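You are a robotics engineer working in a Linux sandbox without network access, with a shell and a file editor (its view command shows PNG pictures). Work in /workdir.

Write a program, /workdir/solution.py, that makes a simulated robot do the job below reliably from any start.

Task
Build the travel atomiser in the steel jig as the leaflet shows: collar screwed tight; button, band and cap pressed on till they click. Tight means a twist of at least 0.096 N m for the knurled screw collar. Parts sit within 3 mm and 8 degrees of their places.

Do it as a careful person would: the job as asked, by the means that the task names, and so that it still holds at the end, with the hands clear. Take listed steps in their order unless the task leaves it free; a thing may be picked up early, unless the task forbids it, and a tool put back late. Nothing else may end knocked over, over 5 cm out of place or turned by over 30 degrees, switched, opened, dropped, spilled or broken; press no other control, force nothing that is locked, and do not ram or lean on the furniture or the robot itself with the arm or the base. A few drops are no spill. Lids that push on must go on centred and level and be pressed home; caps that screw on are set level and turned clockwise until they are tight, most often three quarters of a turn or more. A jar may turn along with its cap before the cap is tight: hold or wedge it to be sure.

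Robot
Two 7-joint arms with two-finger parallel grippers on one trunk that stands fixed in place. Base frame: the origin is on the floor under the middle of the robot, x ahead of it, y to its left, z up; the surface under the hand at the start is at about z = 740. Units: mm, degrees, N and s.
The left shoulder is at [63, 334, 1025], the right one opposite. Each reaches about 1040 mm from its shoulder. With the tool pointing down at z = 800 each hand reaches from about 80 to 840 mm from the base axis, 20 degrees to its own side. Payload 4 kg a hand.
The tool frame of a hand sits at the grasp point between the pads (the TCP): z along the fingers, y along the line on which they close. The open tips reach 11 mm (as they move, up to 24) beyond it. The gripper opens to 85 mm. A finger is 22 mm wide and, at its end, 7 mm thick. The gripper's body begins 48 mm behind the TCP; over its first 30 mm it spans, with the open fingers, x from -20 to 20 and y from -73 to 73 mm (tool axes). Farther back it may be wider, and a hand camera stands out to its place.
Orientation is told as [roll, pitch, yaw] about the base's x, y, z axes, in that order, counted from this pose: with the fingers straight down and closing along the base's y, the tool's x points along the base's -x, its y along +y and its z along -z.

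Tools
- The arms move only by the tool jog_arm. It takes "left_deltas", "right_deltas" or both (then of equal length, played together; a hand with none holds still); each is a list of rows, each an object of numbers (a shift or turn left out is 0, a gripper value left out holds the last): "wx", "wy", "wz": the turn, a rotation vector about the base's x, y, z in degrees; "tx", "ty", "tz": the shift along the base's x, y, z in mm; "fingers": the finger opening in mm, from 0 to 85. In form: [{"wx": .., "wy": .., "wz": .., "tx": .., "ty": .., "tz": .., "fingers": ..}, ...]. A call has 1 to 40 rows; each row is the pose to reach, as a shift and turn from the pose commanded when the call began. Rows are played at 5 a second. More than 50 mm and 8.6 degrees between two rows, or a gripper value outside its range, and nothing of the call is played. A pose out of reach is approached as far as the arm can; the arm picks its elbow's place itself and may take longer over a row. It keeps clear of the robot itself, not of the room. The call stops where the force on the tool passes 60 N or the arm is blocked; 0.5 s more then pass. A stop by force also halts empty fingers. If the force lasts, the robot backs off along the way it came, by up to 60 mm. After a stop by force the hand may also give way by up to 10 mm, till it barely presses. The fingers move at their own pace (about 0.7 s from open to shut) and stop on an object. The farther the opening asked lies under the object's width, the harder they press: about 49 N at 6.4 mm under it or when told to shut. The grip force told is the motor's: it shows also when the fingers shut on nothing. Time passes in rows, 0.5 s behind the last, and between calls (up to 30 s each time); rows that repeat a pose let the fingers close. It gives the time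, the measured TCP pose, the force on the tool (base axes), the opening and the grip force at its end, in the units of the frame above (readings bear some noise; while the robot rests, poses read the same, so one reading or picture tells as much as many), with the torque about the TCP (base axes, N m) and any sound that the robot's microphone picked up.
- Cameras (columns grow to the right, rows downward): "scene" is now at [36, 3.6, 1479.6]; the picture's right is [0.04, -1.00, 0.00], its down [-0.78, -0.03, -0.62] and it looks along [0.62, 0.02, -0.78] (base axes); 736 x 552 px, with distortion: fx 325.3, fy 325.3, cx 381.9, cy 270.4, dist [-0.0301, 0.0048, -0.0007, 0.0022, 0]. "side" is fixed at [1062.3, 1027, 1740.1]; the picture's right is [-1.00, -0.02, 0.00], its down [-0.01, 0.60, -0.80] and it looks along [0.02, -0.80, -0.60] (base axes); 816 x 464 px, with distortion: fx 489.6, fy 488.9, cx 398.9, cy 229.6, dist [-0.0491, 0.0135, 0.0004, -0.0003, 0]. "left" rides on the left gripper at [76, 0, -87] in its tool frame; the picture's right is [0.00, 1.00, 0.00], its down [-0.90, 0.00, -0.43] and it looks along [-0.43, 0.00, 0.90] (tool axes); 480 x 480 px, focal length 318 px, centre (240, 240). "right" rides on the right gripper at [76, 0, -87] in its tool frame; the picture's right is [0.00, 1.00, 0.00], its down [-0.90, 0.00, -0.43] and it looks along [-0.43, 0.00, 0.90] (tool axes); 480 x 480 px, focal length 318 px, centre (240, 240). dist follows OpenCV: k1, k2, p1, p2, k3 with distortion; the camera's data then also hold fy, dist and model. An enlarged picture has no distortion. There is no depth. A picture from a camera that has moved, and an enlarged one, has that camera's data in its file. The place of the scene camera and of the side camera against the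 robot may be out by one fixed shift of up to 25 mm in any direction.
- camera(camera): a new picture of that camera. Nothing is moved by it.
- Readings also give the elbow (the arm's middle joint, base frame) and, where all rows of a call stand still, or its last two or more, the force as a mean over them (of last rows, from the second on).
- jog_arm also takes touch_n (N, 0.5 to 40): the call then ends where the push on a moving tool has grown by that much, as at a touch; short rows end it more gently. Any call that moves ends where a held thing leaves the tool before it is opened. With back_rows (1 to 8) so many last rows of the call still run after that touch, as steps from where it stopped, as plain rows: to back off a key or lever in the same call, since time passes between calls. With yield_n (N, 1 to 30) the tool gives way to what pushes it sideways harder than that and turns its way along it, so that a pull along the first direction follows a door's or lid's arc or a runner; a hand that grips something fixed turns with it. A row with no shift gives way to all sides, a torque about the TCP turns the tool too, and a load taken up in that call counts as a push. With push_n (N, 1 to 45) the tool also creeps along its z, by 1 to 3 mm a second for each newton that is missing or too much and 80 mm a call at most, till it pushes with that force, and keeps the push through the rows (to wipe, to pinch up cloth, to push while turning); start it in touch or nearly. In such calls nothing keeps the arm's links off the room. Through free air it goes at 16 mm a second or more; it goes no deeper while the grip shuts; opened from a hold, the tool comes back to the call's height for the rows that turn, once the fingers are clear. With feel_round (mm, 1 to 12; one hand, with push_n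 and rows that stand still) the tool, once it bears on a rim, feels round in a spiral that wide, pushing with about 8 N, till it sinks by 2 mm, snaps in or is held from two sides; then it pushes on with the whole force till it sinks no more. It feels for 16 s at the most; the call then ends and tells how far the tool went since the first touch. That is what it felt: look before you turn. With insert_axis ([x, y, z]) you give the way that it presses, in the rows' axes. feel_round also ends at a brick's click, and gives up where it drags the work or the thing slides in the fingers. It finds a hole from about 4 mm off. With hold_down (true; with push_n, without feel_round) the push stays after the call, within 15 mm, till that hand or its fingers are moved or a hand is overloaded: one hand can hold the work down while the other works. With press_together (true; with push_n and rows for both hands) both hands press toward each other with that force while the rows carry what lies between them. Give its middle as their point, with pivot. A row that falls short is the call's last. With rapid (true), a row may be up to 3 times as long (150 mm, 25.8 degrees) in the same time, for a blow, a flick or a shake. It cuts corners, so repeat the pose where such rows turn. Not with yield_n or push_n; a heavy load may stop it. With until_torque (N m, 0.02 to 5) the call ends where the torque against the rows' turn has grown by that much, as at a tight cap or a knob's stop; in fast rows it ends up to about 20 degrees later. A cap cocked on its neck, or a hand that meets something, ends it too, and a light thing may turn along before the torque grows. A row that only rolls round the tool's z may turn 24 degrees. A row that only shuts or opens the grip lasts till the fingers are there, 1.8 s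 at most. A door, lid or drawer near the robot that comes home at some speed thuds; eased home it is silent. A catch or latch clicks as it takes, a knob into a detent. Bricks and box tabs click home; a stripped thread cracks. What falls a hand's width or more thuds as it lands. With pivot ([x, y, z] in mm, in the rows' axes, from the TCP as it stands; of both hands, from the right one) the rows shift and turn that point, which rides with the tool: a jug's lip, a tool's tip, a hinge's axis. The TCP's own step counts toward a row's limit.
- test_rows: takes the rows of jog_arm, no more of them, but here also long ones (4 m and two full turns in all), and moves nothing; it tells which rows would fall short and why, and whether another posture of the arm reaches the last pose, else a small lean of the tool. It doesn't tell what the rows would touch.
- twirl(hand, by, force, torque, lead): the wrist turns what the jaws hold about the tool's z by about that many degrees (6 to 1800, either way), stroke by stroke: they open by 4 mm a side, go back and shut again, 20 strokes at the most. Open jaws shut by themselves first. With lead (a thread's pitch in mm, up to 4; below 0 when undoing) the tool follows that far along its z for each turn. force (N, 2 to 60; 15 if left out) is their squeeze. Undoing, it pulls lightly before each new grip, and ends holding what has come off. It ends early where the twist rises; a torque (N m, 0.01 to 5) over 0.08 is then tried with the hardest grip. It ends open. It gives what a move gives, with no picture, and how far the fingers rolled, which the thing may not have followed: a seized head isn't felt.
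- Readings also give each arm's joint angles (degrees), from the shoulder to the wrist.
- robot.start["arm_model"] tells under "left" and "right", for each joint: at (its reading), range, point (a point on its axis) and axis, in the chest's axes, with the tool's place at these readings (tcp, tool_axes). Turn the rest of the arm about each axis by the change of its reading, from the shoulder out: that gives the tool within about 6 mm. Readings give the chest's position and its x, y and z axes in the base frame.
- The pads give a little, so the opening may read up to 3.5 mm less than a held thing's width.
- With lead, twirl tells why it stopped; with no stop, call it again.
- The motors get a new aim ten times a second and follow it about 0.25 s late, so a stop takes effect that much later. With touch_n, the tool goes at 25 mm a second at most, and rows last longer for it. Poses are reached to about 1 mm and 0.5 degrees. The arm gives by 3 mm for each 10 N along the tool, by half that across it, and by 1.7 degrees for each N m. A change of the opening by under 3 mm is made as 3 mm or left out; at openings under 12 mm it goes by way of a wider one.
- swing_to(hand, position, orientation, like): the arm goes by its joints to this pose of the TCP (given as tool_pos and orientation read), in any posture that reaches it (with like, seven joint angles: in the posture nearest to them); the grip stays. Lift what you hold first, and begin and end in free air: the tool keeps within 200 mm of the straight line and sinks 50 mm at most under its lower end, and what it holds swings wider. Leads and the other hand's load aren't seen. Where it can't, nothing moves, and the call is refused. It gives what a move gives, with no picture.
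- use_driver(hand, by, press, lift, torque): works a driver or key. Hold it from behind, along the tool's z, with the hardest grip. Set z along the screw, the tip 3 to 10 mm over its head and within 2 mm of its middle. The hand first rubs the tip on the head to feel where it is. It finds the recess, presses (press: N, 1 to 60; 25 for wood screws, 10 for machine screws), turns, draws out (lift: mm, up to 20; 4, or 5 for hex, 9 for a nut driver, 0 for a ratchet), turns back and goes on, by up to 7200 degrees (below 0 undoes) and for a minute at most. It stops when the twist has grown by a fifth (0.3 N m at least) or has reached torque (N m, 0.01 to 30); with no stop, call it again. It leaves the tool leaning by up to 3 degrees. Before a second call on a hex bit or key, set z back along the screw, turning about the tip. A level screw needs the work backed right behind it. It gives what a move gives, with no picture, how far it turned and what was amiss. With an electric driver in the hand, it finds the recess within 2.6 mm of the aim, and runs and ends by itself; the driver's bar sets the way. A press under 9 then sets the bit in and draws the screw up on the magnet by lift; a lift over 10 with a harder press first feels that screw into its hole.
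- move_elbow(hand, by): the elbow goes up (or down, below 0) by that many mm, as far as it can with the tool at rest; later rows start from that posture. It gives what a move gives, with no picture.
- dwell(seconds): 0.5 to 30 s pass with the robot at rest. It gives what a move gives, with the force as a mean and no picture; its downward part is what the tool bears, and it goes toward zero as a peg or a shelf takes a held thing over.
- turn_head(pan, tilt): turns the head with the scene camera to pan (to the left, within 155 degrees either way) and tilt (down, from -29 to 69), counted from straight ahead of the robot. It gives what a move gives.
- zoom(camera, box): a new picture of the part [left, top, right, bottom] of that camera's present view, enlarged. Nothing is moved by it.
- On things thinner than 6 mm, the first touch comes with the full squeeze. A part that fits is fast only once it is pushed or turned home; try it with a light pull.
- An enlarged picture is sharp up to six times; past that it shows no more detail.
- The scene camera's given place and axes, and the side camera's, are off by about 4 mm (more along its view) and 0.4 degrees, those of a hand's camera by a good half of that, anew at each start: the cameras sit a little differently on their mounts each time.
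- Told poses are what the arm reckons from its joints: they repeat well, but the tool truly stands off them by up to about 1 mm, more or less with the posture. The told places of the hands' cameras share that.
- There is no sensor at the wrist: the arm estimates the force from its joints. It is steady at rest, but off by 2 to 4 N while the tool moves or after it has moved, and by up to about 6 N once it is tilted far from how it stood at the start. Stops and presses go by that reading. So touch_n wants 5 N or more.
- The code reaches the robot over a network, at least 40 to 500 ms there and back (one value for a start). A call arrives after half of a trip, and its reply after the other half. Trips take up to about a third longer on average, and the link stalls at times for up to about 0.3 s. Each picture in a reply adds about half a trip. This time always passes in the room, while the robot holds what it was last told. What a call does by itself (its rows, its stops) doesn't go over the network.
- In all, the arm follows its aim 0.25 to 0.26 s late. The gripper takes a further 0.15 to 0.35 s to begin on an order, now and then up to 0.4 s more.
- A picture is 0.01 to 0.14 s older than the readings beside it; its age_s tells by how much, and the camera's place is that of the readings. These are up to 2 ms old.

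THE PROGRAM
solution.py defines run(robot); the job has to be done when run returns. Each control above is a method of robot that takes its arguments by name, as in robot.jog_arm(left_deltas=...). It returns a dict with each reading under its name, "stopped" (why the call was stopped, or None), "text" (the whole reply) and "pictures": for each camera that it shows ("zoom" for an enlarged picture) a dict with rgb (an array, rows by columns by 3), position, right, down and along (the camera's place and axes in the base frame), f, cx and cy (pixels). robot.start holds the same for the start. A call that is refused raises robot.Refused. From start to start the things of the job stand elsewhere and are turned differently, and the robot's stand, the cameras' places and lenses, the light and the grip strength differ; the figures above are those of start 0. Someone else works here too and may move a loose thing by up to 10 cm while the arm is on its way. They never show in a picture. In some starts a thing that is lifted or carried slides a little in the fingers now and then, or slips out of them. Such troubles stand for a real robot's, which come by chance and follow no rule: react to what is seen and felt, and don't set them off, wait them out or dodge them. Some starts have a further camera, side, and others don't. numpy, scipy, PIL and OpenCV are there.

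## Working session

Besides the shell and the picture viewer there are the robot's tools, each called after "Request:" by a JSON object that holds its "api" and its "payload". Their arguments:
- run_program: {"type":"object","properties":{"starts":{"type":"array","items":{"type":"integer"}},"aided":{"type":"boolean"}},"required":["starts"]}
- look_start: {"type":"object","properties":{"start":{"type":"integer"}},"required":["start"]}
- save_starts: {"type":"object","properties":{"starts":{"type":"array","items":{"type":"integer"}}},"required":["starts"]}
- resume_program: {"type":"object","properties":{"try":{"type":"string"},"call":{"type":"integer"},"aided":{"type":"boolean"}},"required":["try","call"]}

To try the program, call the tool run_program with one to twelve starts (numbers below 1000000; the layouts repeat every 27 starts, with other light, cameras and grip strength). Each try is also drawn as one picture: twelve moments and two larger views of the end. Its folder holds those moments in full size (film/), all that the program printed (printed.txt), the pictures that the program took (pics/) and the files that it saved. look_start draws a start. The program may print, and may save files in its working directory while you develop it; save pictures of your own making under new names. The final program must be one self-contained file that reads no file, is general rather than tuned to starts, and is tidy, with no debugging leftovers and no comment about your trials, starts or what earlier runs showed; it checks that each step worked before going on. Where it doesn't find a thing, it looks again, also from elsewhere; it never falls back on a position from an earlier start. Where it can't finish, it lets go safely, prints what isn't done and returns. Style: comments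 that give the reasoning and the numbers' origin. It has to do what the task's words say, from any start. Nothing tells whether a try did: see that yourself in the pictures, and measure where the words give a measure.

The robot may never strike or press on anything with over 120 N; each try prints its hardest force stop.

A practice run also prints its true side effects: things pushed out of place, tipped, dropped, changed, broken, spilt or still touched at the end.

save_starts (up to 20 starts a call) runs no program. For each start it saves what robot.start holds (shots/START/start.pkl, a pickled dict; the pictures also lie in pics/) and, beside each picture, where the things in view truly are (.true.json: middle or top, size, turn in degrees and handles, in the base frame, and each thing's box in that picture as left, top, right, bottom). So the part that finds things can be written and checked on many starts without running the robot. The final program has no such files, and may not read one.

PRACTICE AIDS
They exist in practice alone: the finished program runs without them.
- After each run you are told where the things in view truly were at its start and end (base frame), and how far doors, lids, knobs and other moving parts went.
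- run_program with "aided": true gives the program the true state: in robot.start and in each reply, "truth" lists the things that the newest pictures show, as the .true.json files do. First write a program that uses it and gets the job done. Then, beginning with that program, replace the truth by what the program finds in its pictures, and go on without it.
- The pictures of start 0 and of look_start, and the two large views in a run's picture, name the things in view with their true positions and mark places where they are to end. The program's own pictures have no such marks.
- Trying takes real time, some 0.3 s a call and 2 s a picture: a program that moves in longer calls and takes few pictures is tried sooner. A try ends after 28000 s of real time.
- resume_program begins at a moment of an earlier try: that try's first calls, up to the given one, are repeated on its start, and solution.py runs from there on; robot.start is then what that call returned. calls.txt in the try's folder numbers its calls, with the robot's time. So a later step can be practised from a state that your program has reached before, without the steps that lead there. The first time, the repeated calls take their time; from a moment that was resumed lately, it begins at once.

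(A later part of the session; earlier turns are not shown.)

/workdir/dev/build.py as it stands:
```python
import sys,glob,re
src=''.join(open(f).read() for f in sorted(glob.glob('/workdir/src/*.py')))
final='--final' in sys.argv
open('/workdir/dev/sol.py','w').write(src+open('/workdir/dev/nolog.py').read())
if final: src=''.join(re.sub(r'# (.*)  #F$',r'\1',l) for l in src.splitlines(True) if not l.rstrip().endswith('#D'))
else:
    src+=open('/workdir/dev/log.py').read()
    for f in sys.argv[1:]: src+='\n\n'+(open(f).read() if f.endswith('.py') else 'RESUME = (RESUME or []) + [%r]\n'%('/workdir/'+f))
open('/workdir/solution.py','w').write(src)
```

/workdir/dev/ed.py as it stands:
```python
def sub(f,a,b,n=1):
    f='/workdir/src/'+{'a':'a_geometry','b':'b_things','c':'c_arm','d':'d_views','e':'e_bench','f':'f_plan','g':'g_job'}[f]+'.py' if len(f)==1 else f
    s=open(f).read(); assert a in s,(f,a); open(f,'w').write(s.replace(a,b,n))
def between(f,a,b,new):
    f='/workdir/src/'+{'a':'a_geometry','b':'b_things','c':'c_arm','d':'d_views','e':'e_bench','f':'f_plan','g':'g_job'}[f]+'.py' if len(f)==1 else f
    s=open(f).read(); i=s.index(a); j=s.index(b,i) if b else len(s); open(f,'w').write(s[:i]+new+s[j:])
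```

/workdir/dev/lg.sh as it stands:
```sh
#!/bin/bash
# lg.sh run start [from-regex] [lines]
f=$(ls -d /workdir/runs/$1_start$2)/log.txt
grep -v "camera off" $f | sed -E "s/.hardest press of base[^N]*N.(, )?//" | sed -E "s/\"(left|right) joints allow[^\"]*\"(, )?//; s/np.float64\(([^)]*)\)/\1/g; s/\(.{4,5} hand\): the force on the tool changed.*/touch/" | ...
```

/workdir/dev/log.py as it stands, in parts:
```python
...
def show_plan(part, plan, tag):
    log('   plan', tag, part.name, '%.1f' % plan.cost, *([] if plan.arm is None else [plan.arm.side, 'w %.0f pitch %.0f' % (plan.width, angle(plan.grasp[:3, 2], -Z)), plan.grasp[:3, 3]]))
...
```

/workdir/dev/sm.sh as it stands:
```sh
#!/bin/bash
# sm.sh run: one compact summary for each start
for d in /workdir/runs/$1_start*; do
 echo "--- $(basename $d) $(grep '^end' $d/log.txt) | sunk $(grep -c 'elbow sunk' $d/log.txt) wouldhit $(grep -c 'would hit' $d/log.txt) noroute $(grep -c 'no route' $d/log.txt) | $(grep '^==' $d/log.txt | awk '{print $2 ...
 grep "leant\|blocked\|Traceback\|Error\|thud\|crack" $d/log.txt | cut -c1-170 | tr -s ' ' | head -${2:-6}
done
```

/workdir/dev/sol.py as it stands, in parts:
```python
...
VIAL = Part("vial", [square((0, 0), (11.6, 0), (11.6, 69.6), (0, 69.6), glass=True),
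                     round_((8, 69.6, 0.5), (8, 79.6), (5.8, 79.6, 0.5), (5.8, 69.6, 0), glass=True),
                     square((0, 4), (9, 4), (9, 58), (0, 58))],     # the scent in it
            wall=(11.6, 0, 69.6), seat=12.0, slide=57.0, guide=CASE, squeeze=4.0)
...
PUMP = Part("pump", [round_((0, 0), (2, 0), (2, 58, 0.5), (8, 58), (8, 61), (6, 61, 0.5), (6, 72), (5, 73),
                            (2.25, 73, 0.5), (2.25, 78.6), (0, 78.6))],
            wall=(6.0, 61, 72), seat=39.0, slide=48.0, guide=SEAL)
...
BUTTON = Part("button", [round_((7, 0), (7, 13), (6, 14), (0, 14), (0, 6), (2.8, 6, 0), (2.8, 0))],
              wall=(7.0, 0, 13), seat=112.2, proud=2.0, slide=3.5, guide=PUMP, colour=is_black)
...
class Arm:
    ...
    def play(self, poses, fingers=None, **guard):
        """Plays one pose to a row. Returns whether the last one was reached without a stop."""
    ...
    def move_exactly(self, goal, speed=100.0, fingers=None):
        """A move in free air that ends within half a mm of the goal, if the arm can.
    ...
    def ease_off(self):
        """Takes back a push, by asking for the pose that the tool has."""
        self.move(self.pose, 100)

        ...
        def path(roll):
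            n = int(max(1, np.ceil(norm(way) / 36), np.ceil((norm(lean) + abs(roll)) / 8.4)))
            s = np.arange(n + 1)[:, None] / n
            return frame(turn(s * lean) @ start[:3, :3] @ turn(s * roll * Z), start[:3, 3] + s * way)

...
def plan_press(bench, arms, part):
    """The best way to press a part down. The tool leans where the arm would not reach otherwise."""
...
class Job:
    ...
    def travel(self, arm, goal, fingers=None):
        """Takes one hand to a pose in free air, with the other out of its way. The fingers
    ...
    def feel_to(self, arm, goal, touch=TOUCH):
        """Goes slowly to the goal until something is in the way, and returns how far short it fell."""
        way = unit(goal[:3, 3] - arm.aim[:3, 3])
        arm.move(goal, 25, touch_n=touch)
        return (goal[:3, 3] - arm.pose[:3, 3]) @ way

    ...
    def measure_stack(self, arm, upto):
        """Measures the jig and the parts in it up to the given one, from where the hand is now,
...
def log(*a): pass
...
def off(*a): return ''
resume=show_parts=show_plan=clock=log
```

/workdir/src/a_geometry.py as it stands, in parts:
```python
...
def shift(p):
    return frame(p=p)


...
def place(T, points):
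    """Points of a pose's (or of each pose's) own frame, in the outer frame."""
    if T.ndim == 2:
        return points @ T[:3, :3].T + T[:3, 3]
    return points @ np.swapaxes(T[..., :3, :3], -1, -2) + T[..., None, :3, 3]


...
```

Request:
{"api": "run_program", "payload": {"starts": [0,1,2,3,8,11], "aided": true}}

```text
start 0: the program ran to its end; ended at 1096 s after 669 calls; force stops 0; side effects: none; picture: runs/035_start0/film.png
truly, at the start (base frame, mm): square atomiser case middle [573.0, -62.0, 783.0], turned 63.0 degrees; square refill vial middle [569.0, 190.0, 792.0], turned -162.0 degrees; neck seal middle [715.0, -10.0, 764.0], turned 90.0 degrees; atomiser pump middle [610.0, 260.0, 795.0], turned 90.0 degrees; leather case sleeve middle [522.0, 126.0, 763.0], turned -138.0 degrees; knurled screw collar middle [683.0, 331.0, 749.0], turned -153.0 degrees; spray button middle [627.0, 326.0, 747.0], turned 152.0 degrees; copper trim band middle [604.0, -226.0, 744.0], turned -87.0 degrees; tall atomiser cap middle [569.0, 269.0, 769.0], turned 53.0 degrees; atomiser leaflet middle [387.0, 105.0, 873.0], turned 92.0 degrees; atomiser parts board middle [655.0, 90.0, 777.0], turned 90.0 degrees; steel atomiser jig middle [685.0, 90.0, 764.0], turned 90.0 degrees
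truly, at the end (base frame, mm): square atomiser case middle [685.0, 90.0, 791.0], turned 90.0 degrees; square refill vial middle [685.0, 90.0, 804.0], turned 0.0 degrees; neck seal middle [685.0, 90.0, 844.0], turned 171.0 degrees; atomiser pump middle [684.0, 90.0, 830.0], turned -158.0 degrees; leather case sleeve middle [685.0, 91.0, 796.0], turned 0.0 degrees; knurled screw collar middle [685.0, 90.0, 846.0], turned 144.0 degrees; spray button middle [684.0, 90.0, 871.0], turned 43.0 degrees; copper trim band middle [685.0, 90.0, 818.0], turned 180.0 degrees; tall atomiser cap middle [685.0, 90.0, 854.0], turned -90.0 degrees
At the neck seal: the fingers closed to 5 mm, which is not the neck seal's width.
At the neck seal: the fingers closed to 5 mm, which is not the neck seal's width.
The atomiser is built.

start 1: the program ran to its end; ended at 925 s after 522 calls; force stops 0; side effects: none; picture: runs/035_start1/film.png
truly, at the start (base frame, mm): square atomiser case middle [663.0, -111.0, 783.0], turned 1.0 degrees; square refill vial middle [564.0, -46.0, 792.0], turned -71.0 degrees; neck seal middle [715.0, -110.0, 764.0], turned 90.0 degrees; atomiser pump middle [610.0, 160.0, 795.0], turned 90.0 degrees; leather case sleeve middle [522.0, -146.0, 763.0], turned 141.0 degrees; knurled screw collar middle [677.0, 246.0, 749.0], turned 5.0 degrees; spray button middle [689.0, 197.0, 759.0], turned 108.0 degrees; copper trim band middle [715.0, -180.0, 756.0], turned 90.0 degrees; tall atomiser cap middle [663.0, 75.0, 769.0], turned -1.0 degrees; atomiser leaflet middle [382.0, 32.0, 873.0], turned 89.0 degrees; atomiser parts board middle [655.0, -10.0, 777.0], turned 90.0 degrees; steel atomiser jig middle [685.0, -10.0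, 764.0], turned 90.0 degrees
truly, at the end (base frame, mm): square atomiser case middle [686.0, -9.0, 791.0], turned 0.0 degrees; square refill vial middle [686.0, -9.0, 804.0], turned 179.0 degrees; neck seal middle [686.0, -9.0, 844.0], turned 168.0 degrees; atomiser pump middle [686.0, -9.0, 830.0], turned 169.0 degrees; leather case sleeve middle [686.0, -8.0, 796.0], turned -90.0 degrees; knurled screw collar middle [686.0, -9.0, 846.0], turned 102.0 degrees; spray button middle [686.0, -9.0, 871.0], turned -149.0 degrees; copper trim band middle [686.0, -9.0, 818.0], turned 180.0 degrees; tall atomiser cap middle [686.0, -9.0, 854.0], turned -180.0 degrees
The atomiser is built.

start 2: the program ran to its end; ended at 1056 s after 628 calls; force stops 0; side effects: none; picture: runs/035_start2/film.png
truly, at the start (base frame, mm): square atomiser case middle [578.0, -170.0, 783.0], turned -3.0 degrees; square refill vial middle [552.0, 108.0, 792.0], turned -120.0 degrees; neck seal middle [715.0, -110.0, 764.0], turned 90.0 degrees; atomiser pump middle [610.0, 160.0, 795.0], turned 90.0 degrees; leather case sleeve middle [521.0, -99.0, 762.0], turned -115.0 degrees; knurled screw collar middle [650.0, 235.0, 751.0], turned -38.0 degrees; spray button middle [572.0, 223.0, 747.0], turned -172.0 degrees; copper trim band middle [635.0, -273.0, 744.0], turned -41.0 degrees; tall atomiser cap middle [628.0, 84.0, 769.0], turned 2.0 degrees; atomiser leaflet middle [390.0, -10.0, 873.0], turned 90.0 degrees; atomiser parts board middle [655.0, -10.0, 777.0], turned 90.0 degrees; steel atomiser jig middle [685.0, -10.0, 764.0], turned 90.0 degrees
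truly, at the end (base frame, mm): square atomiser case middle [686.0, -9.0, 791.0], turned 0.0 degrees; square refill vial middle [686.0, -10.0, 804.0], turned -90.0 degrees; atomiser pump middle [686.0, -10.0, 830.0], turned 136.0 degrees; leather case sleeve middle [686.0, -9.0, 796.0], turned 90.0 degrees; knurled screw collar middle [686.0, -10.0, 846.0], turned -179.0 degrees; spray button middle [686.0, -10.0, 871.0], turned -112.0 degrees; copper trim band middle [686.0, -9.0, 818.0], turned 180.0 degrees; tall atomiser cap middle [686.0, -9.0, 854.0], turned 179.0 degrees
At the collar: the collar slipped out of the fingers.
At the cap: the cap has shifted too far in the fingers.
The atomiser is built.

start 3: the program ran to its end; ended at 998 s after 531 calls; force stops 0; side effects: none; picture: runs/035_start3/film.png
truly, at the start (base frame, mm): square atomiser case middle [520.0, -237.0, 771.0], turned -7.0 degrees; square refill vial middle [528.0, -306.0, 780.0], turned -96.0 degrees; neck seal middle [715.0, -210.0, 764.0], turned 90.0 degrees; atomiser pump middle [610.0, 60.0, 795.0], turned 90.0 degrees; leather case sleeve middle [562.0, 32.0, 768.0], turned 2.0 degrees; knurled screw collar middle [573.0, 130.0, 749.0], turned -12.0 degrees; spray button middle [676.0, -247.0, 759.0], turned 92.0 degrees; copper trim band middle [619.0, -394.0, 744.0], turned -152.0 degrees; tall atomiser cap middle [596.0, -215.0, 769.0], turned 6.0 degrees; atomiser leaflet middle [386.0, -110.0, 873.0], turned 91.0 degrees; atomiser parts board middle [655.0, -110.0, 777.0], turned 90.0 degrees; steel atomiser jig middle [685.0, -110.0, 764.0], turned 90.0 degrees
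truly, at the end (base frame, mm): square atomiser case middle [685.0, -109.0, 791.0], turned -180.0 degrees; square refill vial middle [685.0, -108.0, 804.0], turned -89.0 degrees; atomiser pump middle [685.0, -108.0, 830.0], turned 66.0 degrees; leather case sleeve middle [685.0, -108.0, 796.0], turned 0.0 degrees; knurled screw collar middle [685.0, -108.0, 846.0], turned -163.0 degrees; copper trim band middle [685.0, -109.0, 818.0], turned -179.0 degrees; tall atomiser cap middle [685.0, -109.0, 854.0], turned 92.0 degrees
The atomiser is built.

start 8: the program ran to its end; ended at 1164 s after 644 calls; force stops 0; side effects: none; picture: runs/035_start8/film.png
truly, at the start (base frame, mm): square atomiser case middle [689.0, 126.0, 783.0], turned 113.0 degrees; square refill vial middle [728.0, 67.0, 792.0], turned 31.0 degrees; neck seal middle [585.0, 110.0, 764.0], turned -90.0 degrees; atomiser pump middle [690.0, -160.0, 795.0], turned -90.0 degrees; leather case sleeve middle [742.0, 183.0, 768.0], turned -90.0 degrees; knurled screw collar middle [633.0, -248.0, 749.0], turned -144.0 degrees; spray button middle [624.0, -178.0, 759.0], turned 15.0 degrees; copper trim band middle [614.0, -77.0, 756.0], turned 40.0 degrees; tall atomiser cap middle [786.0, -148.0, 763.0], turned -12.0 degrees; steel atomiser jig middle [615.0, 10.0, 764.0], turned -90.0 degrees; atomiser parts board middle [645.0, 10.0, 777.0], turned -90.0 degrees
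truly, at the end (base frame, mm): square atomiser case middle [616.0, 10.0, 791.0], turned 180.0 degrees; square refill vial middle [616.0, 10.0, 804.0], turned 90.0 degrees; neck seal middle [616.0, 10.0, 844.0], turned -136.0 degrees; atomiser pump middle [616.0, 10.0, 830.0], turned -112.0 degrees; leather case sleeve middle [616.0, 11.0, 796.0], turned -90.0 degrees; knurled screw collar middle [616.0, 10.0, 846.0], turned -69.0 degrees; spray button middle [616.0, 10.0, 871.0], turned -1.0 degrees; copper trim band middle [616.0, 10.0, 818.0], turned 0.0 degrees; tall atomiser cap middle [616.0, 10.0, 854.0], turned 0.0 degrees; purple t-shirt middle [495.0, 762.0, 766.0], its own corners (two of the hem, then the upper outer ends) [[440.0, 739.0, 746.0], [466.0, 786.0, 742.0], [504.0, 728.0, 741.0], [494.0, 908.0, 747.0]], the middle of its top edge [535.0, 800.0, 742.0], 20% lying open
At the pump: the pump slipped out of the fingers.
The atomiser is built.

start 11: the program ran to its end; ended at 1571 s after 984 calls; force stops 0; side effects: none; picture: runs/035_start11/film.png
truly, at the start (base frame, mm): square atomiser case middle [555.0, -89.0, 756.0], turned -133.0 degrees; square refill vial middle [657.0, 88.0, 792.0], turned 0.0 degrees; neck seal middle [765.0, -10.0, 764.0], turned 90.0 degrees; atomiser pump middle [660.0, 260.0, 795.0], turned 90.0 degrees; leather case sleeve middle [630.0, -112.0, 768.0], turned 95.0 degrees; knurled screw collar middle [604.0, 342.0, 749.0], turned 113.0 degrees; spray button middle [644.0, 319.0, 747.0], turned 75.0 degrees; copper trim band middle [737.0, -146.0, 752.0], turned -149.0 degrees; tall atomiser cap middle [597.0, 51.0, 769.0], turned 180.0 degrees; atomiser leaflet middle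 [426.0, 61.0, 873.0], turned 89.0 degrees; atomiser parts board middle [705.0, 90.0, 777.0], turned 90.0 degrees; steel atomiser jig middle [735.0, 90.0, 764.0], turned 90.0 degrees
truly, at the end (base frame, mm): square atomiser case middle [738.0, 89.0, 791.0], turned 180.0 degrees; square refill vial middle [738.0, 90.0, 804.0], turned 90.0 degrees; atomiser pump middle [739.0, 89.0, 830.0], turned -24.0 degrees; leather case sleeve middle [631.0, -112.0, 768.0], turned 95.0 degrees; knurled screw collar middle [738.0, 90.0, 846.0], turned -19.0 degrees; spray button middle [739.0, 89.0, 872.0], turned -130.0 degrees; copper trim band middle [737.0, -148.0, 751.0], turned -151.0 degrees; tall atomiser cap middle [598.0, 51.0, 769.0], turned 180.0 degrees
At the neck seal: the fingers closed to 3 mm, which is not the neck seal's width.
Stopped: the button could not be fitted.
Not done: button, sleeve, band, cap.
```

```bash
cd /workdir; dev/sm.sh 035
```

```text
--- 035_start0 end call 669 t 1096 real 1108 cpu 124 | sunk 2 wouldhit 0 noroute 0 | cas2 via2 nec6 pum2 col3 but3 sle2 ban3 cap3 
--- 035_start1 end call 522 t 925 real 1002 cpu 137 | sunk 4 wouldhit 0 noroute 0 | cas2 via2 nec2 pum2 col3 but3 sle2 ban3 cap3 
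--- 035_start11 end call 984 t 1571 real 1873 cpu 117 | sunk 3 wouldhit 0 noroute 0 | cas3 via2 nec3 pum2 col3 but18 
 > 451 jog_arm ['stopped in row 2 (left hand): the arm was blocked (hand on something outside); the commanded pose is now the measured one']
 > 486 jog_arm ['stopped in row 2 (left hand): the arm was blocked (hand on something outside); the commanded pose is now the measured one']
 > 521 jog_arm ['stopped in row 2 (left hand): the arm was blocked (hand on something outside); the commanded pose is now the measured one']
 > 584 jog_arm ['stopped in row 2 (left hand): the arm was blocked (hand on something outside); the commanded pose is now the measured one']
 > 620 jog_arm ['stopped in row 2 (left hand): the arm was blocked (hand on something outside); the commanded pose is now the measured one']
 > 657 jog_arm ['stopped in row 2 (left hand): the arm was blocked (hand on something outside); the commanded pose is now the measured one']
--- 035_start2 end call 628 t 1056 real 1045 cpu 122 | sunk 6 wouldhit 0 noroute 0 | cas2 via2 nec2 pum2 col4 but3 sle2 ban3 cap4 
--- 035_start3 end call 531 t 998 real 1021 cpu 88 | sunk 2 wouldhit 0 noroute 0 | cas2 via2 nec2 pum2 col3 but3 sle2 ban3 cap3 
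--- 035_start8 end call 644 t 1164 real 1282 cpu 175 | sunk 6 wouldhit 0 noroute 0 | cas2 via2 nec2 pum3 col3 but3 sle3 ban3 cap4 
```

```bash
cd /workdir; dev/lg.sh 035 11 "== button" 52 | grep -v "^ \(case\|vial\|neck\|pump\) "; echo; dev/lg.sh 035 11 "== neck" 22;  echo; dev/lg.sh 035 0 "== neck" 50 | cut -c1-170
```

```text
== button 0 call 391 t 766 real 788 cpu 91
 examine 0.89 of [89. 77.] moved [ 0. 0. -1.4] tilt 0.2 ERR [ 0.4 0.5 -0.2] tilt 0
 plan jig button 1.4 left w 14 pitch 16 [-0.6 0. 26.9]
 hover 0.75 66 [ 0.2 -0.1 -0. ]
 grip short -0.7 w 14.0 [-1.9 3.1 1.7]
 jig 0.92 408 [1. 1. 0.1] -0.1
 held 0.98 89 [-0.2 0. 0.1] [-0.4 -0.3 -1.8] w 14.0 ERR [ 1.4 0.4 -0.6] tilt 0
 in short -0.1 (0, 0, 0) [-2. -0.5 3.3] w 14.0 TRUE [735.0, 91.0] [865.0, 880.0] tilt 0 yaw 6.0
== button 0 call 418 t 809 real 828 cpu 96
 examine 0.92 of [92.] moved [-0.1 -0.3 0.1] tilt 0.7 ERR [ 1.3 0.8 -0.8] tilt 1 IN [-0.2 -0.4 2.1] 2.5
 plan press button 0.1 left w 20 pitch 12 [-3.2 3.2 22. ]
 jig 0.99 418 [-0.9 -0.4 -0. ] 0.1
 collar 0.95 116 [-0.2 -0.3 -0. ] -4.2
 button 0.88 86 [ 0.5 -0.2 2.1] 2.4
 press [-0.4 0.1 -1. ] z 9.2 [0.3 0.1] [-0.3 -0.1 -0.1]
 press [-1. 1.2 2.2] z 9.1 [ 0.7 -0.1] [-1.1 0. -3. ]
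 press [-1.6 0.6 4.8] z 8.9 [ 0.7 -0.1] [-1.9 0.3 -5.8]
 press [-0.6 0.7 9.1] z 8.7 [ 0.3 -0.4] [-2.4 0.8 -8.6]
 press [-1.7 1.6 12.3] z 8.5 [ 0.5 -0. ] [ -2.9 0.8 -11.4]
 press [-1.6 1.9 13.6] z 8.4 [ 0.2 -0.1] [ -3.3 1.1 -14.3]
 press [-2. 1.6 16.3] z 8.2 [0.4 0.2] [ -3.9 1.1 -17.1]
 press [-1.4 1.2 16.5] z 4.3 [-0.1 0.1] [ -4. 1.2 -16.2]
 press [-2.4 0.4 19.2] z 4.2 [0.3 0.1] [ -4.5 1.2 -19.1]
 press [-2.1 0.9 20.7] z 3.1 [ 0.5 -0.4] [ -5.2 1.7 -21. ]
 press [-2.6 0.8 22.7] z 2.1 [ 0. -0.2] [ -5.5 2. -23. ]
 press [-3.4 0.6 25.1] z 1.9 [ 0. -0.4] [ -5.7 2.5 -25.8]
 press [-4. 0.5 28.6] z 1.8 [ 0.2 -0.2] [ -6.3 2.8 -28.7]
 press [-4. 0.9 32.1] z 1.7 [ 0. -0.3] [ -6.7 3.1 -31.6]
 press [-4. -0.2 35.8] z 1.6 [ 0. -0.1] [ -7.1 3.3 -34.5]
 > 451 jog_arm ['stopped in row 2 (left hand): the arm was blocked (hand on something outside); the commanded pose is now the measured one']
 pressed short -0.3 [-2. 0.9 2.7] 0 TRUE [737.0, 90.0] [865.0, 880.0] tilt 0 yaw 3.0
== button 0 call 454 t 859 real 892 cpu 97
 examine 0.93 of [93.] moved [ 1.1 -0.7 6.5] tilt 0.1 ERR [ 1.2 -0.1 0.2] tilt 0 IN [ 1.7 -0.8 2.1] 4.3
 plan press button 0.1 left w 20 pitch 12 [-3.2 3.2 22. ]
 jig 1.00 442 [0.3 0.1 0.1] 0.0
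 collar 0.94 118 [ 0.8 -0.1 -0. ] -4.2
 button 0.84 90 [ 1.3 -0.6 2.1] 4.3
 press [-2.5 1. 0.5] z 8.7 [-0.3 0.1] [ 0.3 -0.1 0.4]
 press [-2.6 1.1 3. ] z 8.6 [ 0.1 -0.1] [-0. 0. -2.5]
 press [-3.4 0.6 6. ] z 8.4 [ 0.2 -0.1] [-0.5 0.2 -5.3]

== neck seal 0 call 148 t 304 real 346 cpu 65
 examine 0.99 of [99. 67.] moved [ 0.1 -0.5 -0.4] tilt 0.3 ERR [ 0.8 -0.5 -0.9] tilt 0
 plan jig neck seal 3.1 left w 16 pitch 16 [-0.2 0. 32.7]
 hover 0.97 106 [-0.3 1. 0.1]
 grip short -0.1 w 3.2 [0.7 2.3 3.9]
!! At the neck seal: the fingers closed to 3 mm, which is not the neck seal's width.
== neck seal 1 call 171 t 351 real 380 cpu 69
survey: board 0.8364629407111176 [ 0.1 -0.4 -0. ]
parts collar [604. 343. 749.] t0 ERR [0.2 0.8 0.1] tilt 0 | cap [597. 50. 767.] t90 ERR [ 0. -0.6 -2. ] tilt 90 | neck seal [766. -10. 763.] t4 ERR 
 examine 1.00 of [100. 76.] moved [0.1 0.8 0. ] tilt 0.9 ERR [ 0.5 -0.4 -0.7] tilt 0
 plan jig neck seal 3.0 left w 16 pitch 16 [-0.2 0. 32.7]
 hover 0.98 104 [-0.2 0. 0. ]
 grip short -0.1 w 8.4 [-0.7 0.1 0.4]
 jig 1.00 427 [-0.2 0.7 -0.2] 0.1
 case 0.98 340 [-0.2 -0.7 -0. ] 0.5
 vial 0.89 277 [ 0.1 -0.6 -0. ] 0.2
 held 0.81 78 [0.2 0. 1.2] [ 0.1 -1.8 -0. ] w 8.4 ERR [ 0.6 0.9 -1.4] tilt 2
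 in short -0.8 (0, 0, 0) [-0.2 -0.4 3.5] w 8.4 TRUE [735.0, 90.0] [839.0, 849.0] tilt 0 yaw 31.0
== neck seal 1 call 229 t 447 real 459 cpu 81
 examine 1.00 of [100.] moved [-0.1 -0.8 0.5] tilt 0.5 ERR [ 0.4 -0.2 -0.2] tilt 0 IN [-0. -0.8 0.5] 4.6
== pump 0 call 239 t 462 real 468 cpu 81
 examine 0.95 of [95. 67.] moved [-0.2 -0.1 0.2] tilt 0.8 ERR [ 0.6 0.1 -0.1] tilt 0

== neck seal 0 call 115 t 207 real 267 cpu 58
 examine 1.00 of [100. 76.] moved [-0.4 0. 0.7] tilt 3.0 ERR [ 0.1 0.6 -0.3] tilt 0
 plan jig neck seal 1.7 left w 16 pitch 12 [ 4.9 0. 31.1]
 hover 0.98 107 [ 0.2 -0.2 -0. ]
 grip short -0.1 w 4.8 [1. 3.1 4.5]
!! At the neck seal: the fingers closed to 5 mm, which is not the neck seal's width.
== neck seal 1 call 132 t 233 real 290 cpu 62
survey: board 0.9388847301134483 [0.5 0.1 0. ]
parts cap [569. 270. 768.] t89 ERR [-0.1 0.7 -0.8] tilt 90 | collar [683. 332. 748.] t1 ERR [-0.1 1.2 -1.2] tilt 0 | button [626. 327. 747.] t1 ERR 
 examine 1.00 of [100. 75.] moved [-0.3 0. 0.7] tilt 1.4 ERR [ 0. 0.8 -0.6] tilt 0
 plan jig neck seal 2.0 left w 16 pitch 8 [ 3.3 0. 31.4]
 hover 0.97 108 [-0.4 -0.3 0. ]
 grip short -0.6 w 4.8 [0.8 0.9 7. ]
!! At the neck seal: the fingers closed to 5 mm, which is not the neck seal's width.
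== neck seal 2 call 181 t 306 real 352 cpu 75
survey: board 0.8917834775233426 [ 0.1 -0.3 0. ]
parts button [627. 327. 747.] t3 ERR [-0.1 0.7 -0. ] tilt 0 | collar [683. 332. 748.] t0 ERR [ 0.1 0.6 -0.7] tilt 0 | cap [569. 269. 767.] t87 ERR [
 examine 0.70 of [70. 59. 68. 57.] moved [0.2 0.3 0.2] tilt 15.3 ERR [-0.5 -0.4 -3.5] tilt 45
 plan jig neck seal 1.8 left w 16 pitch 12 [ 4.9 0. 31.1]
 hover 0.91 97 [-0.6 -0.1 -0. ]
 grip short 0.0 w 8.9 [0.2 0.9 2.6]
 jig 0.97 475 [-0.2 -0.1 -0.1] -0.0
 case 0.98 376 [ 0.6 -0.7 0. ] -0.1
 vial 0.76 279 [ 0.9 -0.5 -0. ] -0.0
 held 0.83 83 [-2.1 0.1 0. ] [ 1.1 -26.3 0.2] w 8.9 ERR [-1.1 1.5 -1.7] tilt 29
 in short 0.9 (0, 0, 0) [1.1 1.6 3.5] w 8.9 TRUE [687.0, 89.0] [839.0, 854.0] tilt 18 yaw 80.0
== neck seal 2 call 239 t 390 real 425 cpu 88
 examine 0.98 of [98.] moved [ 0.4 -1. 2.8] tilt 15.5 ERR [-0.4 -0.1 0. ] tilt 16
 plan jig neck seal 0.7 left w 16 pitch 12 [-4.5 0. 30. ]
 hover 0.96 107 [ 0.1 0. -0. ]
 grip short -0.1 w 9.1 [0.2 0.4 1.7]
 jig 0.94 468 [ 0.1 0.4 -0.1] -0.1
 case 0.89 373 [-0.1 -0.4 0. ] 0.2
 vial 0.82 253 [ 0.2 -0.9 0. ] -0.0
 held 0.89 88 [-2.2 -0.2 3.1] [ 0.3 -1.4 -0.4] w 9.1 ERR [ 2.5 1. -2.1] tilt 1
 in short 1.9 (0, 0, 0) [0.8 0. 4.9] w 8.9 TRUE [684.0, 89.0] [842.0, 853.0] tilt 2 yaw -56.0
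== neck seal 2 call 266 t 428 real 463 cpu 91
 examine 1.00 of [100.] moved [-0.7 -1.1 4.4] tilt 2.6 ERR [ 0.7 0.3 -0.6] tilt 3
 plan jig neck seal 0.6 left w 16 pitch 12 [ 4.5 0. 30. ]
 hover 1.00 106 [-0.3 0.1 0. ]
 grip short 0.0 w 8.4 [ 0. -0.5 0.9]
 jig 0.99 485 [-0.4 -0.2 0.1] 0.0
 case 0.95 386 [0.1 0.1 0. ] -2.6
 vial 0.75 282 [0.1 0.1 0. ] -0.8
 held 0.89 76 [ 0.3 -0.1 1.5] [-0. -0.9 -0. ] w 8.4 ERR [ 0.3 0.2 -1.4] tilt 0
 in short -0.3 (0, 0, 0) [ 0.3 -0.2 2.6] w 8.4 TRUE [685.0, 90.0] [839.0, 849.0] tilt 1 yaw 165.0
== neck seal 2 call 295 t 472 real 504 cpu 93
 examine 1.00 of [100.] moved [ 0.1 -0.2 0.6] tilt 0.6 ERR [ 0.1 -0. -0.3] tilt 0 IN [ 0.1 -0.1 0.6] -0.4
== pump 0 call 305 t 486 real 513 cpu 94
 examine 0.95 of [95. 65.] moved [-0.6 0.2 1. ] tilt 0.1 ERR [0.1 0.4 0.1] tilt 0
```

```bash
cd /workdir; grep -n -A2 "^SEAL" src_ctx5/b_things.py; for f in runs/*/log.txt; do awk -v f=$(basename $(dirname $f)) '/plan (jig|aside)/{on=($0~/seal/); if(on) p=$0} on&&/grip short/{g=$0; getline n; print f, p, "|", g, "|", substr(n,1,110)} /seal (slipped|is no longer betw)/{print f,"   ",$0}' $f; done | tr -s ' ' | sed 's/plan jig neck seal//' | cut -c1-220
```

```text
57:SEAL = Part("neck seal", [round_((8, 5), (8, 10), (4.25, 10), (2.7, 8.5), (2.7, 0, 0.5), (5.3, 0), (5.3, 5, 0.5))],
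58-            wall=(8.0, 5, 10), seat=87.0, slide=5.0, guide=VIAL, colour=is_red,
59-            squeeze=11.0)       # it is soft, and this gives it only 23 N
024_start3  1.4 right w 16 pitch 4 [-5.1 0. 30.6] | grip short -0.3 w 8.8 [ 2.1 -0.3 0.2] | > 175 jog_arm ["right joints allow a turn about the tool's z of: [240.0, -130.0]"]
025_start1  1.2 right w 16 pitch 8 [ 3.3 0. 30.4] | grip short -0.0 w 9.2 [3.4 0.6 1.5] | jig 1.00 468 [ 0. 0.2 -0.2] -0.1
025_start12  1.4 right w 16 pitch 8 [ 3.3 0. 30.4] | grip short 0.3 w 9.6 [ 0.3 -0.3 2.3] | jig 0.97 494 [-0.3 0.1 0. ] 0.1
025_start12 !! At the neck seal: the neck seal slipped out of the fingers.
025_start18  1.0 left w 16 pitch 0 [ 0. 0. 30.6] | grip short 0.1 w 9.6 [-0.3 -0.4 -1.1] | jig 0.96 541 [-0.2 -0. -0.1] -0.2
025_start2  1.2 right w 16 pitch 8 [ 3.3 0. 30.4] | grip short -0.4 w 8.4 [-0.3 1.1 2.3] | > 136 jog_arm ['heard: thud', 'stopped in row 7 (right hand): the held thing left the tool; the commande
025_start2 !! At the neck seal: the neck seal slipped out of the fingers.
025_start2 plan aside neck seal 4.1 right w 16 pitch 70 [22.2 0. 14.1] | grip short -0.1 w 8.8 [ 1.3 -0.3 1.3] | fits [np.float64(0.69), np.float64(0.82), np.float64(0.81), np.float64(0.79)]
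025_start2 plan aside neck seal 4.0 right w 16 pitch 70 [22.2 0. 14.1] | grip short -0.9 w 8.4 [-1.5 -0.1 2.1] | fits [np.float64(0.54), np.float64(0.71), np.float64(0.73), np.float64(0.77)]
025_start2 plan aside neck seal 4.2 right w 16 pitch 80 [23.3 0. 10.1] | grip short -0.0 w 6.0 [ 1.2 -1. 2.7] | fits [np.float64(0.28), np.float64(0.43), np.float64(0.43), np.float64(0.43)]
025_start2  0.7 left w 16 pitch 12 [ 4.5 0. 30. ] | grip short -0.4 w 9.2 [-0.8 1.2 0.4] | jig 0.98 444 [-0.3 -0. -0.1] -0.0
025_start7  1.3 right w 16 pitch 8 [ 3.3 0. 30.4] | grip short -0.5 w 10.1 [ 0.2 -0.7 2.1] | jig 1.00 485 [ 0.2 -0.6 -0.2] -0.1
026_start1  1.3 right w 16 pitch 4 [ 1.6 0. 30.6] | grip short 0.2 w 9.6 [1.8 1.3 0.1] | jig 0.98 519 [ 0.2 -0.1 -0.2] -0.0
026_start12  1.4 right w 16 pitch 8 [ 3.3 0. 30.4] | grip short -0.8 w 10.0 [0.9 1.1 2.6] | jig 0.97 493 [0. 0.2 0.1] 0.1
026_start18  1.1 left w 16 pitch 0 [ 0. 0. 30.6] | grip short 0.4 w 9.6 [ 0.7 -0.1 -0.7] | jig 0.97 558 [-0.4 0.1 -0.3] -0.2
026_start2  1.5 right w 16 pitch 4 [ 5.1 0. 30.3] | grip short -1.0 w 8.8 [-0.6 -0.2 -0.1] | jig 1.00 529 [ 0.1 -0.4 -0.1] -0.1
026_start3  1.1 right w 16 pitch 0 [ 0. 0. 30.6] | grip short -0.4 w 8.5 [0.7 1. 1.7] | jig 0.95 562 [ 0.4 -0.5 0. ] -0.1
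026_start7  2.2 right w 16 pitch 8 [ 6.8 0. 30.9] | grip short -0.4 w 10.1 [-0.8 0. 2. ] | > 178 jog_arm ['stopped in row 3 (right hand): the held thing left the tool; the commanded pose is now t
026_start7 !! At the neck seal: the neck seal slipped out of the fingers.
026_start7  1.0 right w 16 pitch 12 [ 4.5 0. 30. ] | grip short -0.2 w 4.7 [-1.5 0.7 3.8] | !! At the neck seal: the fingers closed to 5 mm, which is not the neck seal's width.
026_start7  4.7 right w 16 pitch 40 [22.1 0. 20.3] | grip short -0.1 w 9.4 [-2.1 1.5 -0.1] | jig 1.00 349 [-0.6 -0.3 -0.4] 0.1
035_start0  1.7 left w 16 pitch 12 [ 4.9 0. 31.1] | grip short -0.1 w 4.8 [1. 3.1 4.5] | !! At the neck seal: the fingers closed to 5 mm, which is not the neck seal's width.
035_start0  2.0 left w 16 pitch 8 [ 3.3 0. 31.4] | grip short -0.6 w 4.8 [0.8 0.9 7. ] | !! At the neck seal: the fingers closed to 5 mm, which is not the neck seal's width.
035_start0  1.8 left w 16 pitch 12 [ 4.9 0. 31.1] | grip short 0.0 w 8.9 [0.2 0.9 2.6] | jig 0.97 475 [-0.2 -0.1 -0.1] -0.0
035_start0  0.7 left w 16 pitch 12 [-4.5 0. 30. ] | grip short -0.1 w 9.1 [0.2 0.4 1.7] | jig 0.94 468 [ 0.1 0.4 -0.1] -0.1
035_start0  0.6 left w 16 pitch 12 [ 4.5 0. 30. ] | grip short 0.0 w 8.4 [ 0. -0.5 0.9] | jig 0.99 485 [-0.4 -0.2 0.1] 0.0
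035_start1  1.5 right w 16 pitch 4 [ 5.1 0. 30.3] | grip short 0.4 w 9.2 [ 2.6 -0.1 1.3] | jig 1.00 506 [ 0.3 0.1 -0.1] 0.1
035_start11  3.1 left w 16 pitch 16 [-0.2 0. 32.7] | grip short -0.1 w 3.2 [0.7 2.3 3.9] | !! At the neck seal: the fingers closed to 3 mm, which is not the neck seal's width.
035_start11  3.0 left w 16 pitch 16 [-0.2 0. 32.7] | grip short -0.1 w 8.4 [-0.7 0.1 0.4] | jig 1.00 427 [-0.2 0.7 -0.2] 0.1
035_start2  1.3 right w 16 pitch 4 [ 1.6 0. 30.6] | grip short -0.5 w 8.4 [0.1 0.9 1.9] | jig 0.99 497 [ 0.2 -0.2 -0.1] -0.0
035_start3  1.0 right w 16 pitch 0 [ 0. 0. 30.6] | grip short -0.3 w 9.2 [ 2.3 -0.1 0.4] | jig 0.99 559 [ 0.1 -0. -0.2] -0.1
035_start8  0.9 left w 16 pitch 0 [ 0. 0. 30.6] | grip short -0.1 w 9.2 [-0.3 6. 2. ] | jig 0.94 507 [-0.4 0. -0.1] 0.2
```

```bash
cd /workdir; cat > tmp/e.py <<'EOF'
import sys; sys.path.insert(0,'/workdir/dev')
from ed import *
sub('b','''guide=VIAL, colour=is_red,
            squeeze=11.0)       # it is soft, and this gives it only 23 N''','''guide=VIAL, colour=is_red)''')
EOF
python tmp/e.py; grep -n -A6 "^def turned" src/a_geometry.py; cat > tmp/exp1.py <<'EOF'
NARROW = ()
def _say(arm, tag, tool):
    log(tag, [l[:100] for l in arm.text.splitlines() if not l.startswith(("left_", "right_", "chest", "head", "right j", "left j", "t:"))], 'F', arm.force - arm.force0, 'tip', place(arm.pose, 24 * Z) - place(tool, 24 * Z), off(BUTTON), off(PUMP)[-17:-8])
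def _steps(self, arm, tool, n, every=2):
    unloaded = arm.force0
    for i in range(n):
        force = arm.force - unloaded
        skew = place(tool, 24 * Z) - place(arm.pose, 24 * Z)
        step = shift([*np.clip(skew[:2] + force[:2] / 10, -1.5, 1.5), -3]) @ arm.aim
        ok = arm.play([step, step])
        if i % every == every - 1 or arm.clicks: _say(arm, 'step', tool)
        if not ok or arm.clicks: break
def _exp(self):
    resume(self)
    part = BUTTON
    bench, plan = self.bench, plan_press(self.bench, self.arms, part)
    show_plan(part, plan, 'press')
    arm, lift = plan.arm, shift(30 * Z)
    for more in (-2.5, 2.5, -1.5, 1.5, 0):
        self.travel(arm, lift @ bench.jig @ bench.built[part] @ plan.grasp, 30)
        self.measure_stack(arm, part)
        tool = bench.jig @ bench.built[part] @ plan.grasp
        tool = tool @ shift(more * np.sign(tool[2, 0]) * X)
        log('more', more, tool[:3, 3], tool[:3, 2], off(BUTTON))
        arm.move_exactly(lift @ tool, fingers=0)
        arm.force0 = arm.force
        short = self.feel_to(arm, tool)
        _steps(self, arm, tool, 11)
        arm.ease_off()
        arm.move_exactly(lift @ tool)
        if arm.clicks: break
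Job.work = _exp
Job.clear_away = lambda self: None
EOF
python dev/build.py tmp/exp1.py runs/035_start11/state_418.pkl
```

```text
72:def turned(T, vector, pivot):
73-    """Pose T turned about a point."""
74-    return shift(pivot) @ frame(turn(vector)) @ shift(-np.asarray(pivot)) @ T
75-
76-
77-def place(T, points):
78-    """Points of a pose's (or of each pose's) own frame, in the outer frame."""
```

Request:
{"api": "resume_program", "payload": {"try": "035_start11", "call": 418, "aided": true}}

```text
start 11: the program ran to its end; ended at 932 s after 103 calls; force stops 0; side effects: none; picture: runs/036_start11/film.png
truly, at the start (base frame, mm): square atomiser case middle [555.0, -89.0, 756.0], turned -133.0 degrees; square refill vial middle [657.0, 88.0, 792.0], turned 0.0 degrees; neck seal middle [765.0, -10.0, 764.0], turned 90.0 degrees; atomiser pump middle [660.0, 260.0, 795.0], turned 90.0 degrees; leather case sleeve middle [630.0, -112.0, 768.0], turned 95.0 degrees; knurled screw collar middle [604.0, 342.0, 749.0], turned 113.0 degrees; spray button middle [644.0, 319.0, 747.0], turned 75.0 degrees; copper trim band middle [737.0, -146.0, 752.0], turned -149.0 degrees; tall atomiser cap middle [597.0, 51.0, 769.0], turned 180.0 degrees; atomiser leaflet middle [426.0, 61.0, 873.0], turned 89.0 degrees; atomiser parts board middle [705.0, 90.0, 777.0], turned 90.0 degrees; steel atomiser jig middle [735.0, 90.0, 764.0], turned 90.0 degrees
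truly, at the end (base frame, mm): square atomiser case middle [736.0, 91.0, 791.0], turned -180.0 degrees; square refill vial middle [735.0, 91.0, 804.0], turned 90.0 degrees; atomiser pump middle [736.0, 91.0, 830.0], turned -16.0 degrees; leather case sleeve middle [630.0, -112.0, 768.0], turned 95.0 degrees; knurled screw collar middle [735.0, 91.0, 846.0], turned -18.0 degrees; spray button middle [736.0, 91.0, 871.0], turned 5.0 degrees; copper trim band middle [737.0, -147.0, 751.0], turned -150.0 degrees; tall atomiser cap middle [597.0, 51.0, 769.0], turned 180.0 degrees; steel atomiser jig middle [735.0, 90.0, 764.0], turned 90.0 degrees; atomiser parts board middle [705.0, 90.0, 777.0], turned 90.0 degrees; atomiser leaflet middle [426.0, 61.0, 873.0], turned 89.0 degrees
Not done: button, sleeve, band, cap.
```

```bash
cd /workdir; dev/lg.sh 036 11 | grep -v "^ \(case\|vial\|neck\|pump\|collar\) "
```

```text
 plan press button 0.4 left w 0 pitch 12 [ 5.5 -1.5 40. ]
 jig 0.95 423 [-1. -0.5 -0.1] -0.0
 button 0.91 85 [0.7 0. 2. ] 0.1
more -2.5 [739.4 89.9 904.4] [ 0.2 -0.1 -1. ] TRUE [735.0, 90.0] [865.0, 880.0] tilt 1 yaw 6.0
step [] F [-0.1 2.3 6.4] tip [ 0.6 -0.6 0.3] TRUE [736.0, 90.0] [865.0, 879.0] tilt 1 yaw 6.0 tilt 1 y
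step [] F [-0.3 2.1 10.3] tip [ 0.4 0.1 -0.3] TRUE [736.0, 91.0] [865.0, 879.0] tilt 1 yaw 6.0 tilt 1 y
step [] F [-0.6 2. 15.5] tip [ 0.9 -0.3 -0.9] TRUE [736.0, 90.0] [864.0, 879.0] tilt 1 yaw 6.0 tilt 1 y
step [] F [-1.6 2. 22.1] tip [ 0.3 -0. -1.5] TRUE [737.0, 91.0] [863.0, 879.0] tilt 8 yaw 6.0 tilt 1 y
step [] F [-3.3 0.8 27.6] tip [ 0.4 -0. -1.7] TRUE [736.0, 90.0] [863.0, 879.0] tilt 8 yaw 6.0 tilt 0 y
 jig 0.95 459 [-0.1 0.1 0.1] 0.1
 button 0.61 81 [ 1.1 -0.3 2. ] 0.1
more 2.5 [744.3 88.4 905.6] [ 0.2 -0.1 -1. ] TRUE [737.0, 90.0] [865.0, 879.0] tilt 0 yaw 5.0
step [] F [-0.8 0.1 4.9] tip [ 0.1 -0.6 -0.9] TRUE [737.0, 89.0] [865.0, 879.0] tilt 0 yaw 5.0 tilt 0 y
step [] F [-0.5 -2. 9.3] tip [ 0.9 -0. -1.2] TRUE [738.0, 90.0] [865.0, 879.0] tilt 1 yaw 5.0 tilt 1 y
step [] F [-0.7 -1. 16.1] tip [ 0.2 -0.6 -1.5] TRUE [737.0, 89.0] [865.0, 879.0] tilt 2 yaw 5.0 tilt 1 y
step [] F [ 0.5 -0.5 20.2] tip [ 1. -0.5 -2.3] TRUE [736.0, 90.0] [863.0, 880.0] tilt 9 yaw 5.0 tilt 1 y
step [] F [-0.3 -1. 26.9] tip [ 0.8 -0.2 -2.9] TRUE [736.0, 90.0] [862.0, 879.0] tilt 9 yaw 5.0 tilt 1 y
 jig 0.95 453 [ 0.1 -0.2 -0.1] -0.1
 button 0.88 80 [ 0.5 -0.4 2. ] 0.1
more -1.5 [740. 89.2 904.6] [ 0.2 -0.1 -1. ] TRUE [735.0, 90.0] [865.0, 879.0] tilt 0 yaw 5.0
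step [] F [-0.5 -0.4 5.1] tip [ 0.6 0.3 -0.1] TRUE [736.0, 91.0] [865.0, 879.0] tilt 1 yaw 5.0 tilt 1 y
step [] F [0.4 0.1 9.8] tip [ 0.5 -0. -0.4] TRUE [736.0, 90.0] [865.0, 879.0] tilt 1 yaw 5.0 tilt 0 y
step [] F [-1. 0.7 15.4] tip [-0.2 -0.2 -1.3] TRUE [736.0, 90.0] [863.0, 880.0] tilt 8 yaw 5.0 tilt 0 y
step [] F [-1.5 1.4 20.1] tip [ 0.2 0. -1.7] TRUE [737.0, 90.0] [863.0, 879.0] tilt 9 yaw 5.0 tilt 0 y
step [] F [-2.2 1.3 26.1] tip [ 0.6 -0.4 -2.1] TRUE [737.0, 90.0] [863.0, 879.0] tilt 8 yaw 5.0 tilt 1 y
 jig 0.95 453 [ 0.2 -0. -0. ] 0.1
 button 0.66 79 [ 0.9 -0.5 2. ] 0.1
more 1.5 [743.4 88.3 905.2] [ 0.2 -0.1 -1. ] TRUE [736.0, 90.0] [865.0, 879.0] tilt 0 yaw 5.0
step [] F [-0.8 -0.4 5.3] tip [ 0.9 0. -0.5] TRUE [737.0, 91.0] [865.0, 879.0] tilt 1 yaw 5.0 tilt 1 y
step [] F [ 0.9 -0.2 11.3] tip [ 1.2 -0.4 -0.8] TRUE [737.0, 90.0] [865.0, 879.0] tilt 1 yaw 5.0 tilt 0 y
step [] F [-1.8 0.3 17.7] tip [ 0.5 -0.3 -1.2] TRUE [737.0, 91.0] [865.0, 879.0] tilt 1 yaw 5.0 tilt 0 y
step [] F [ 0.6 -0.5 22.3] tip [ 0.4 -0.2 -2.4] TRUE [736.0, 91.0] [863.0, 879.0] tilt 8 yaw 5.0 tilt 0 y
step [] F [ 1.4 -2.1 27.6] tip [ 0.5 -0.4 -2.3] TRUE [736.0, 91.0] [862.0, 879.0] tilt 9 yaw 5.0 tilt 1 y
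 jig 0.93 448 [-0.2 0.2 -0.1] 0.0
 button 0.62 79 [ 0.8 -0.2 2. ] 0.1
more 0 [741.7 89.2 904.8] [ 0.2 -0.1 -1. ] TRUE [736.0, 91.0] [865.0, 879.0] tilt 0 yaw 5.0
step [] F [ 0.8 -0.7 6.5] tip [ 1. -0.5 -0.2] TRUE [737.0, 91.0] [865.0, 879.0] tilt 1 yaw 5.0 tilt 1 y
step [] F [ 0.5 0.2 11.5] tip [ 1. -0.2 -0.7] TRUE [737.0, 91.0] [865.0, 879.0] tilt 1 yaw 5.0 tilt 1 y
step [] F [-0.2 -0.5 16.1] tip [ 0.4 -0.5 -0.9] TRUE [736.0, 91.0] [865.0, 879.0] tilt 1 yaw 5.0 tilt 1 y
step [] F [ 0.1 0.3 21.5] tip [-0.3 -0.4 -1.3] TRUE [736.0, 91.0] [864.0, 879.0] tilt 3 yaw 5.0 tilt 0 y
 > 518 jog_arm ['heard: snap']
step ['heard: snap'] F [ 0.7 -0.3 25.1] tip [ 0.6 -0.1 -2.1] TRUE [736.0, 91.0] [863.0, 878.0] tilt 1 yaw 5.0 tilt 1 y
!! Not done: button, sleeve, band, cap.
end call 521 t 932 real 199 cpu 2
```

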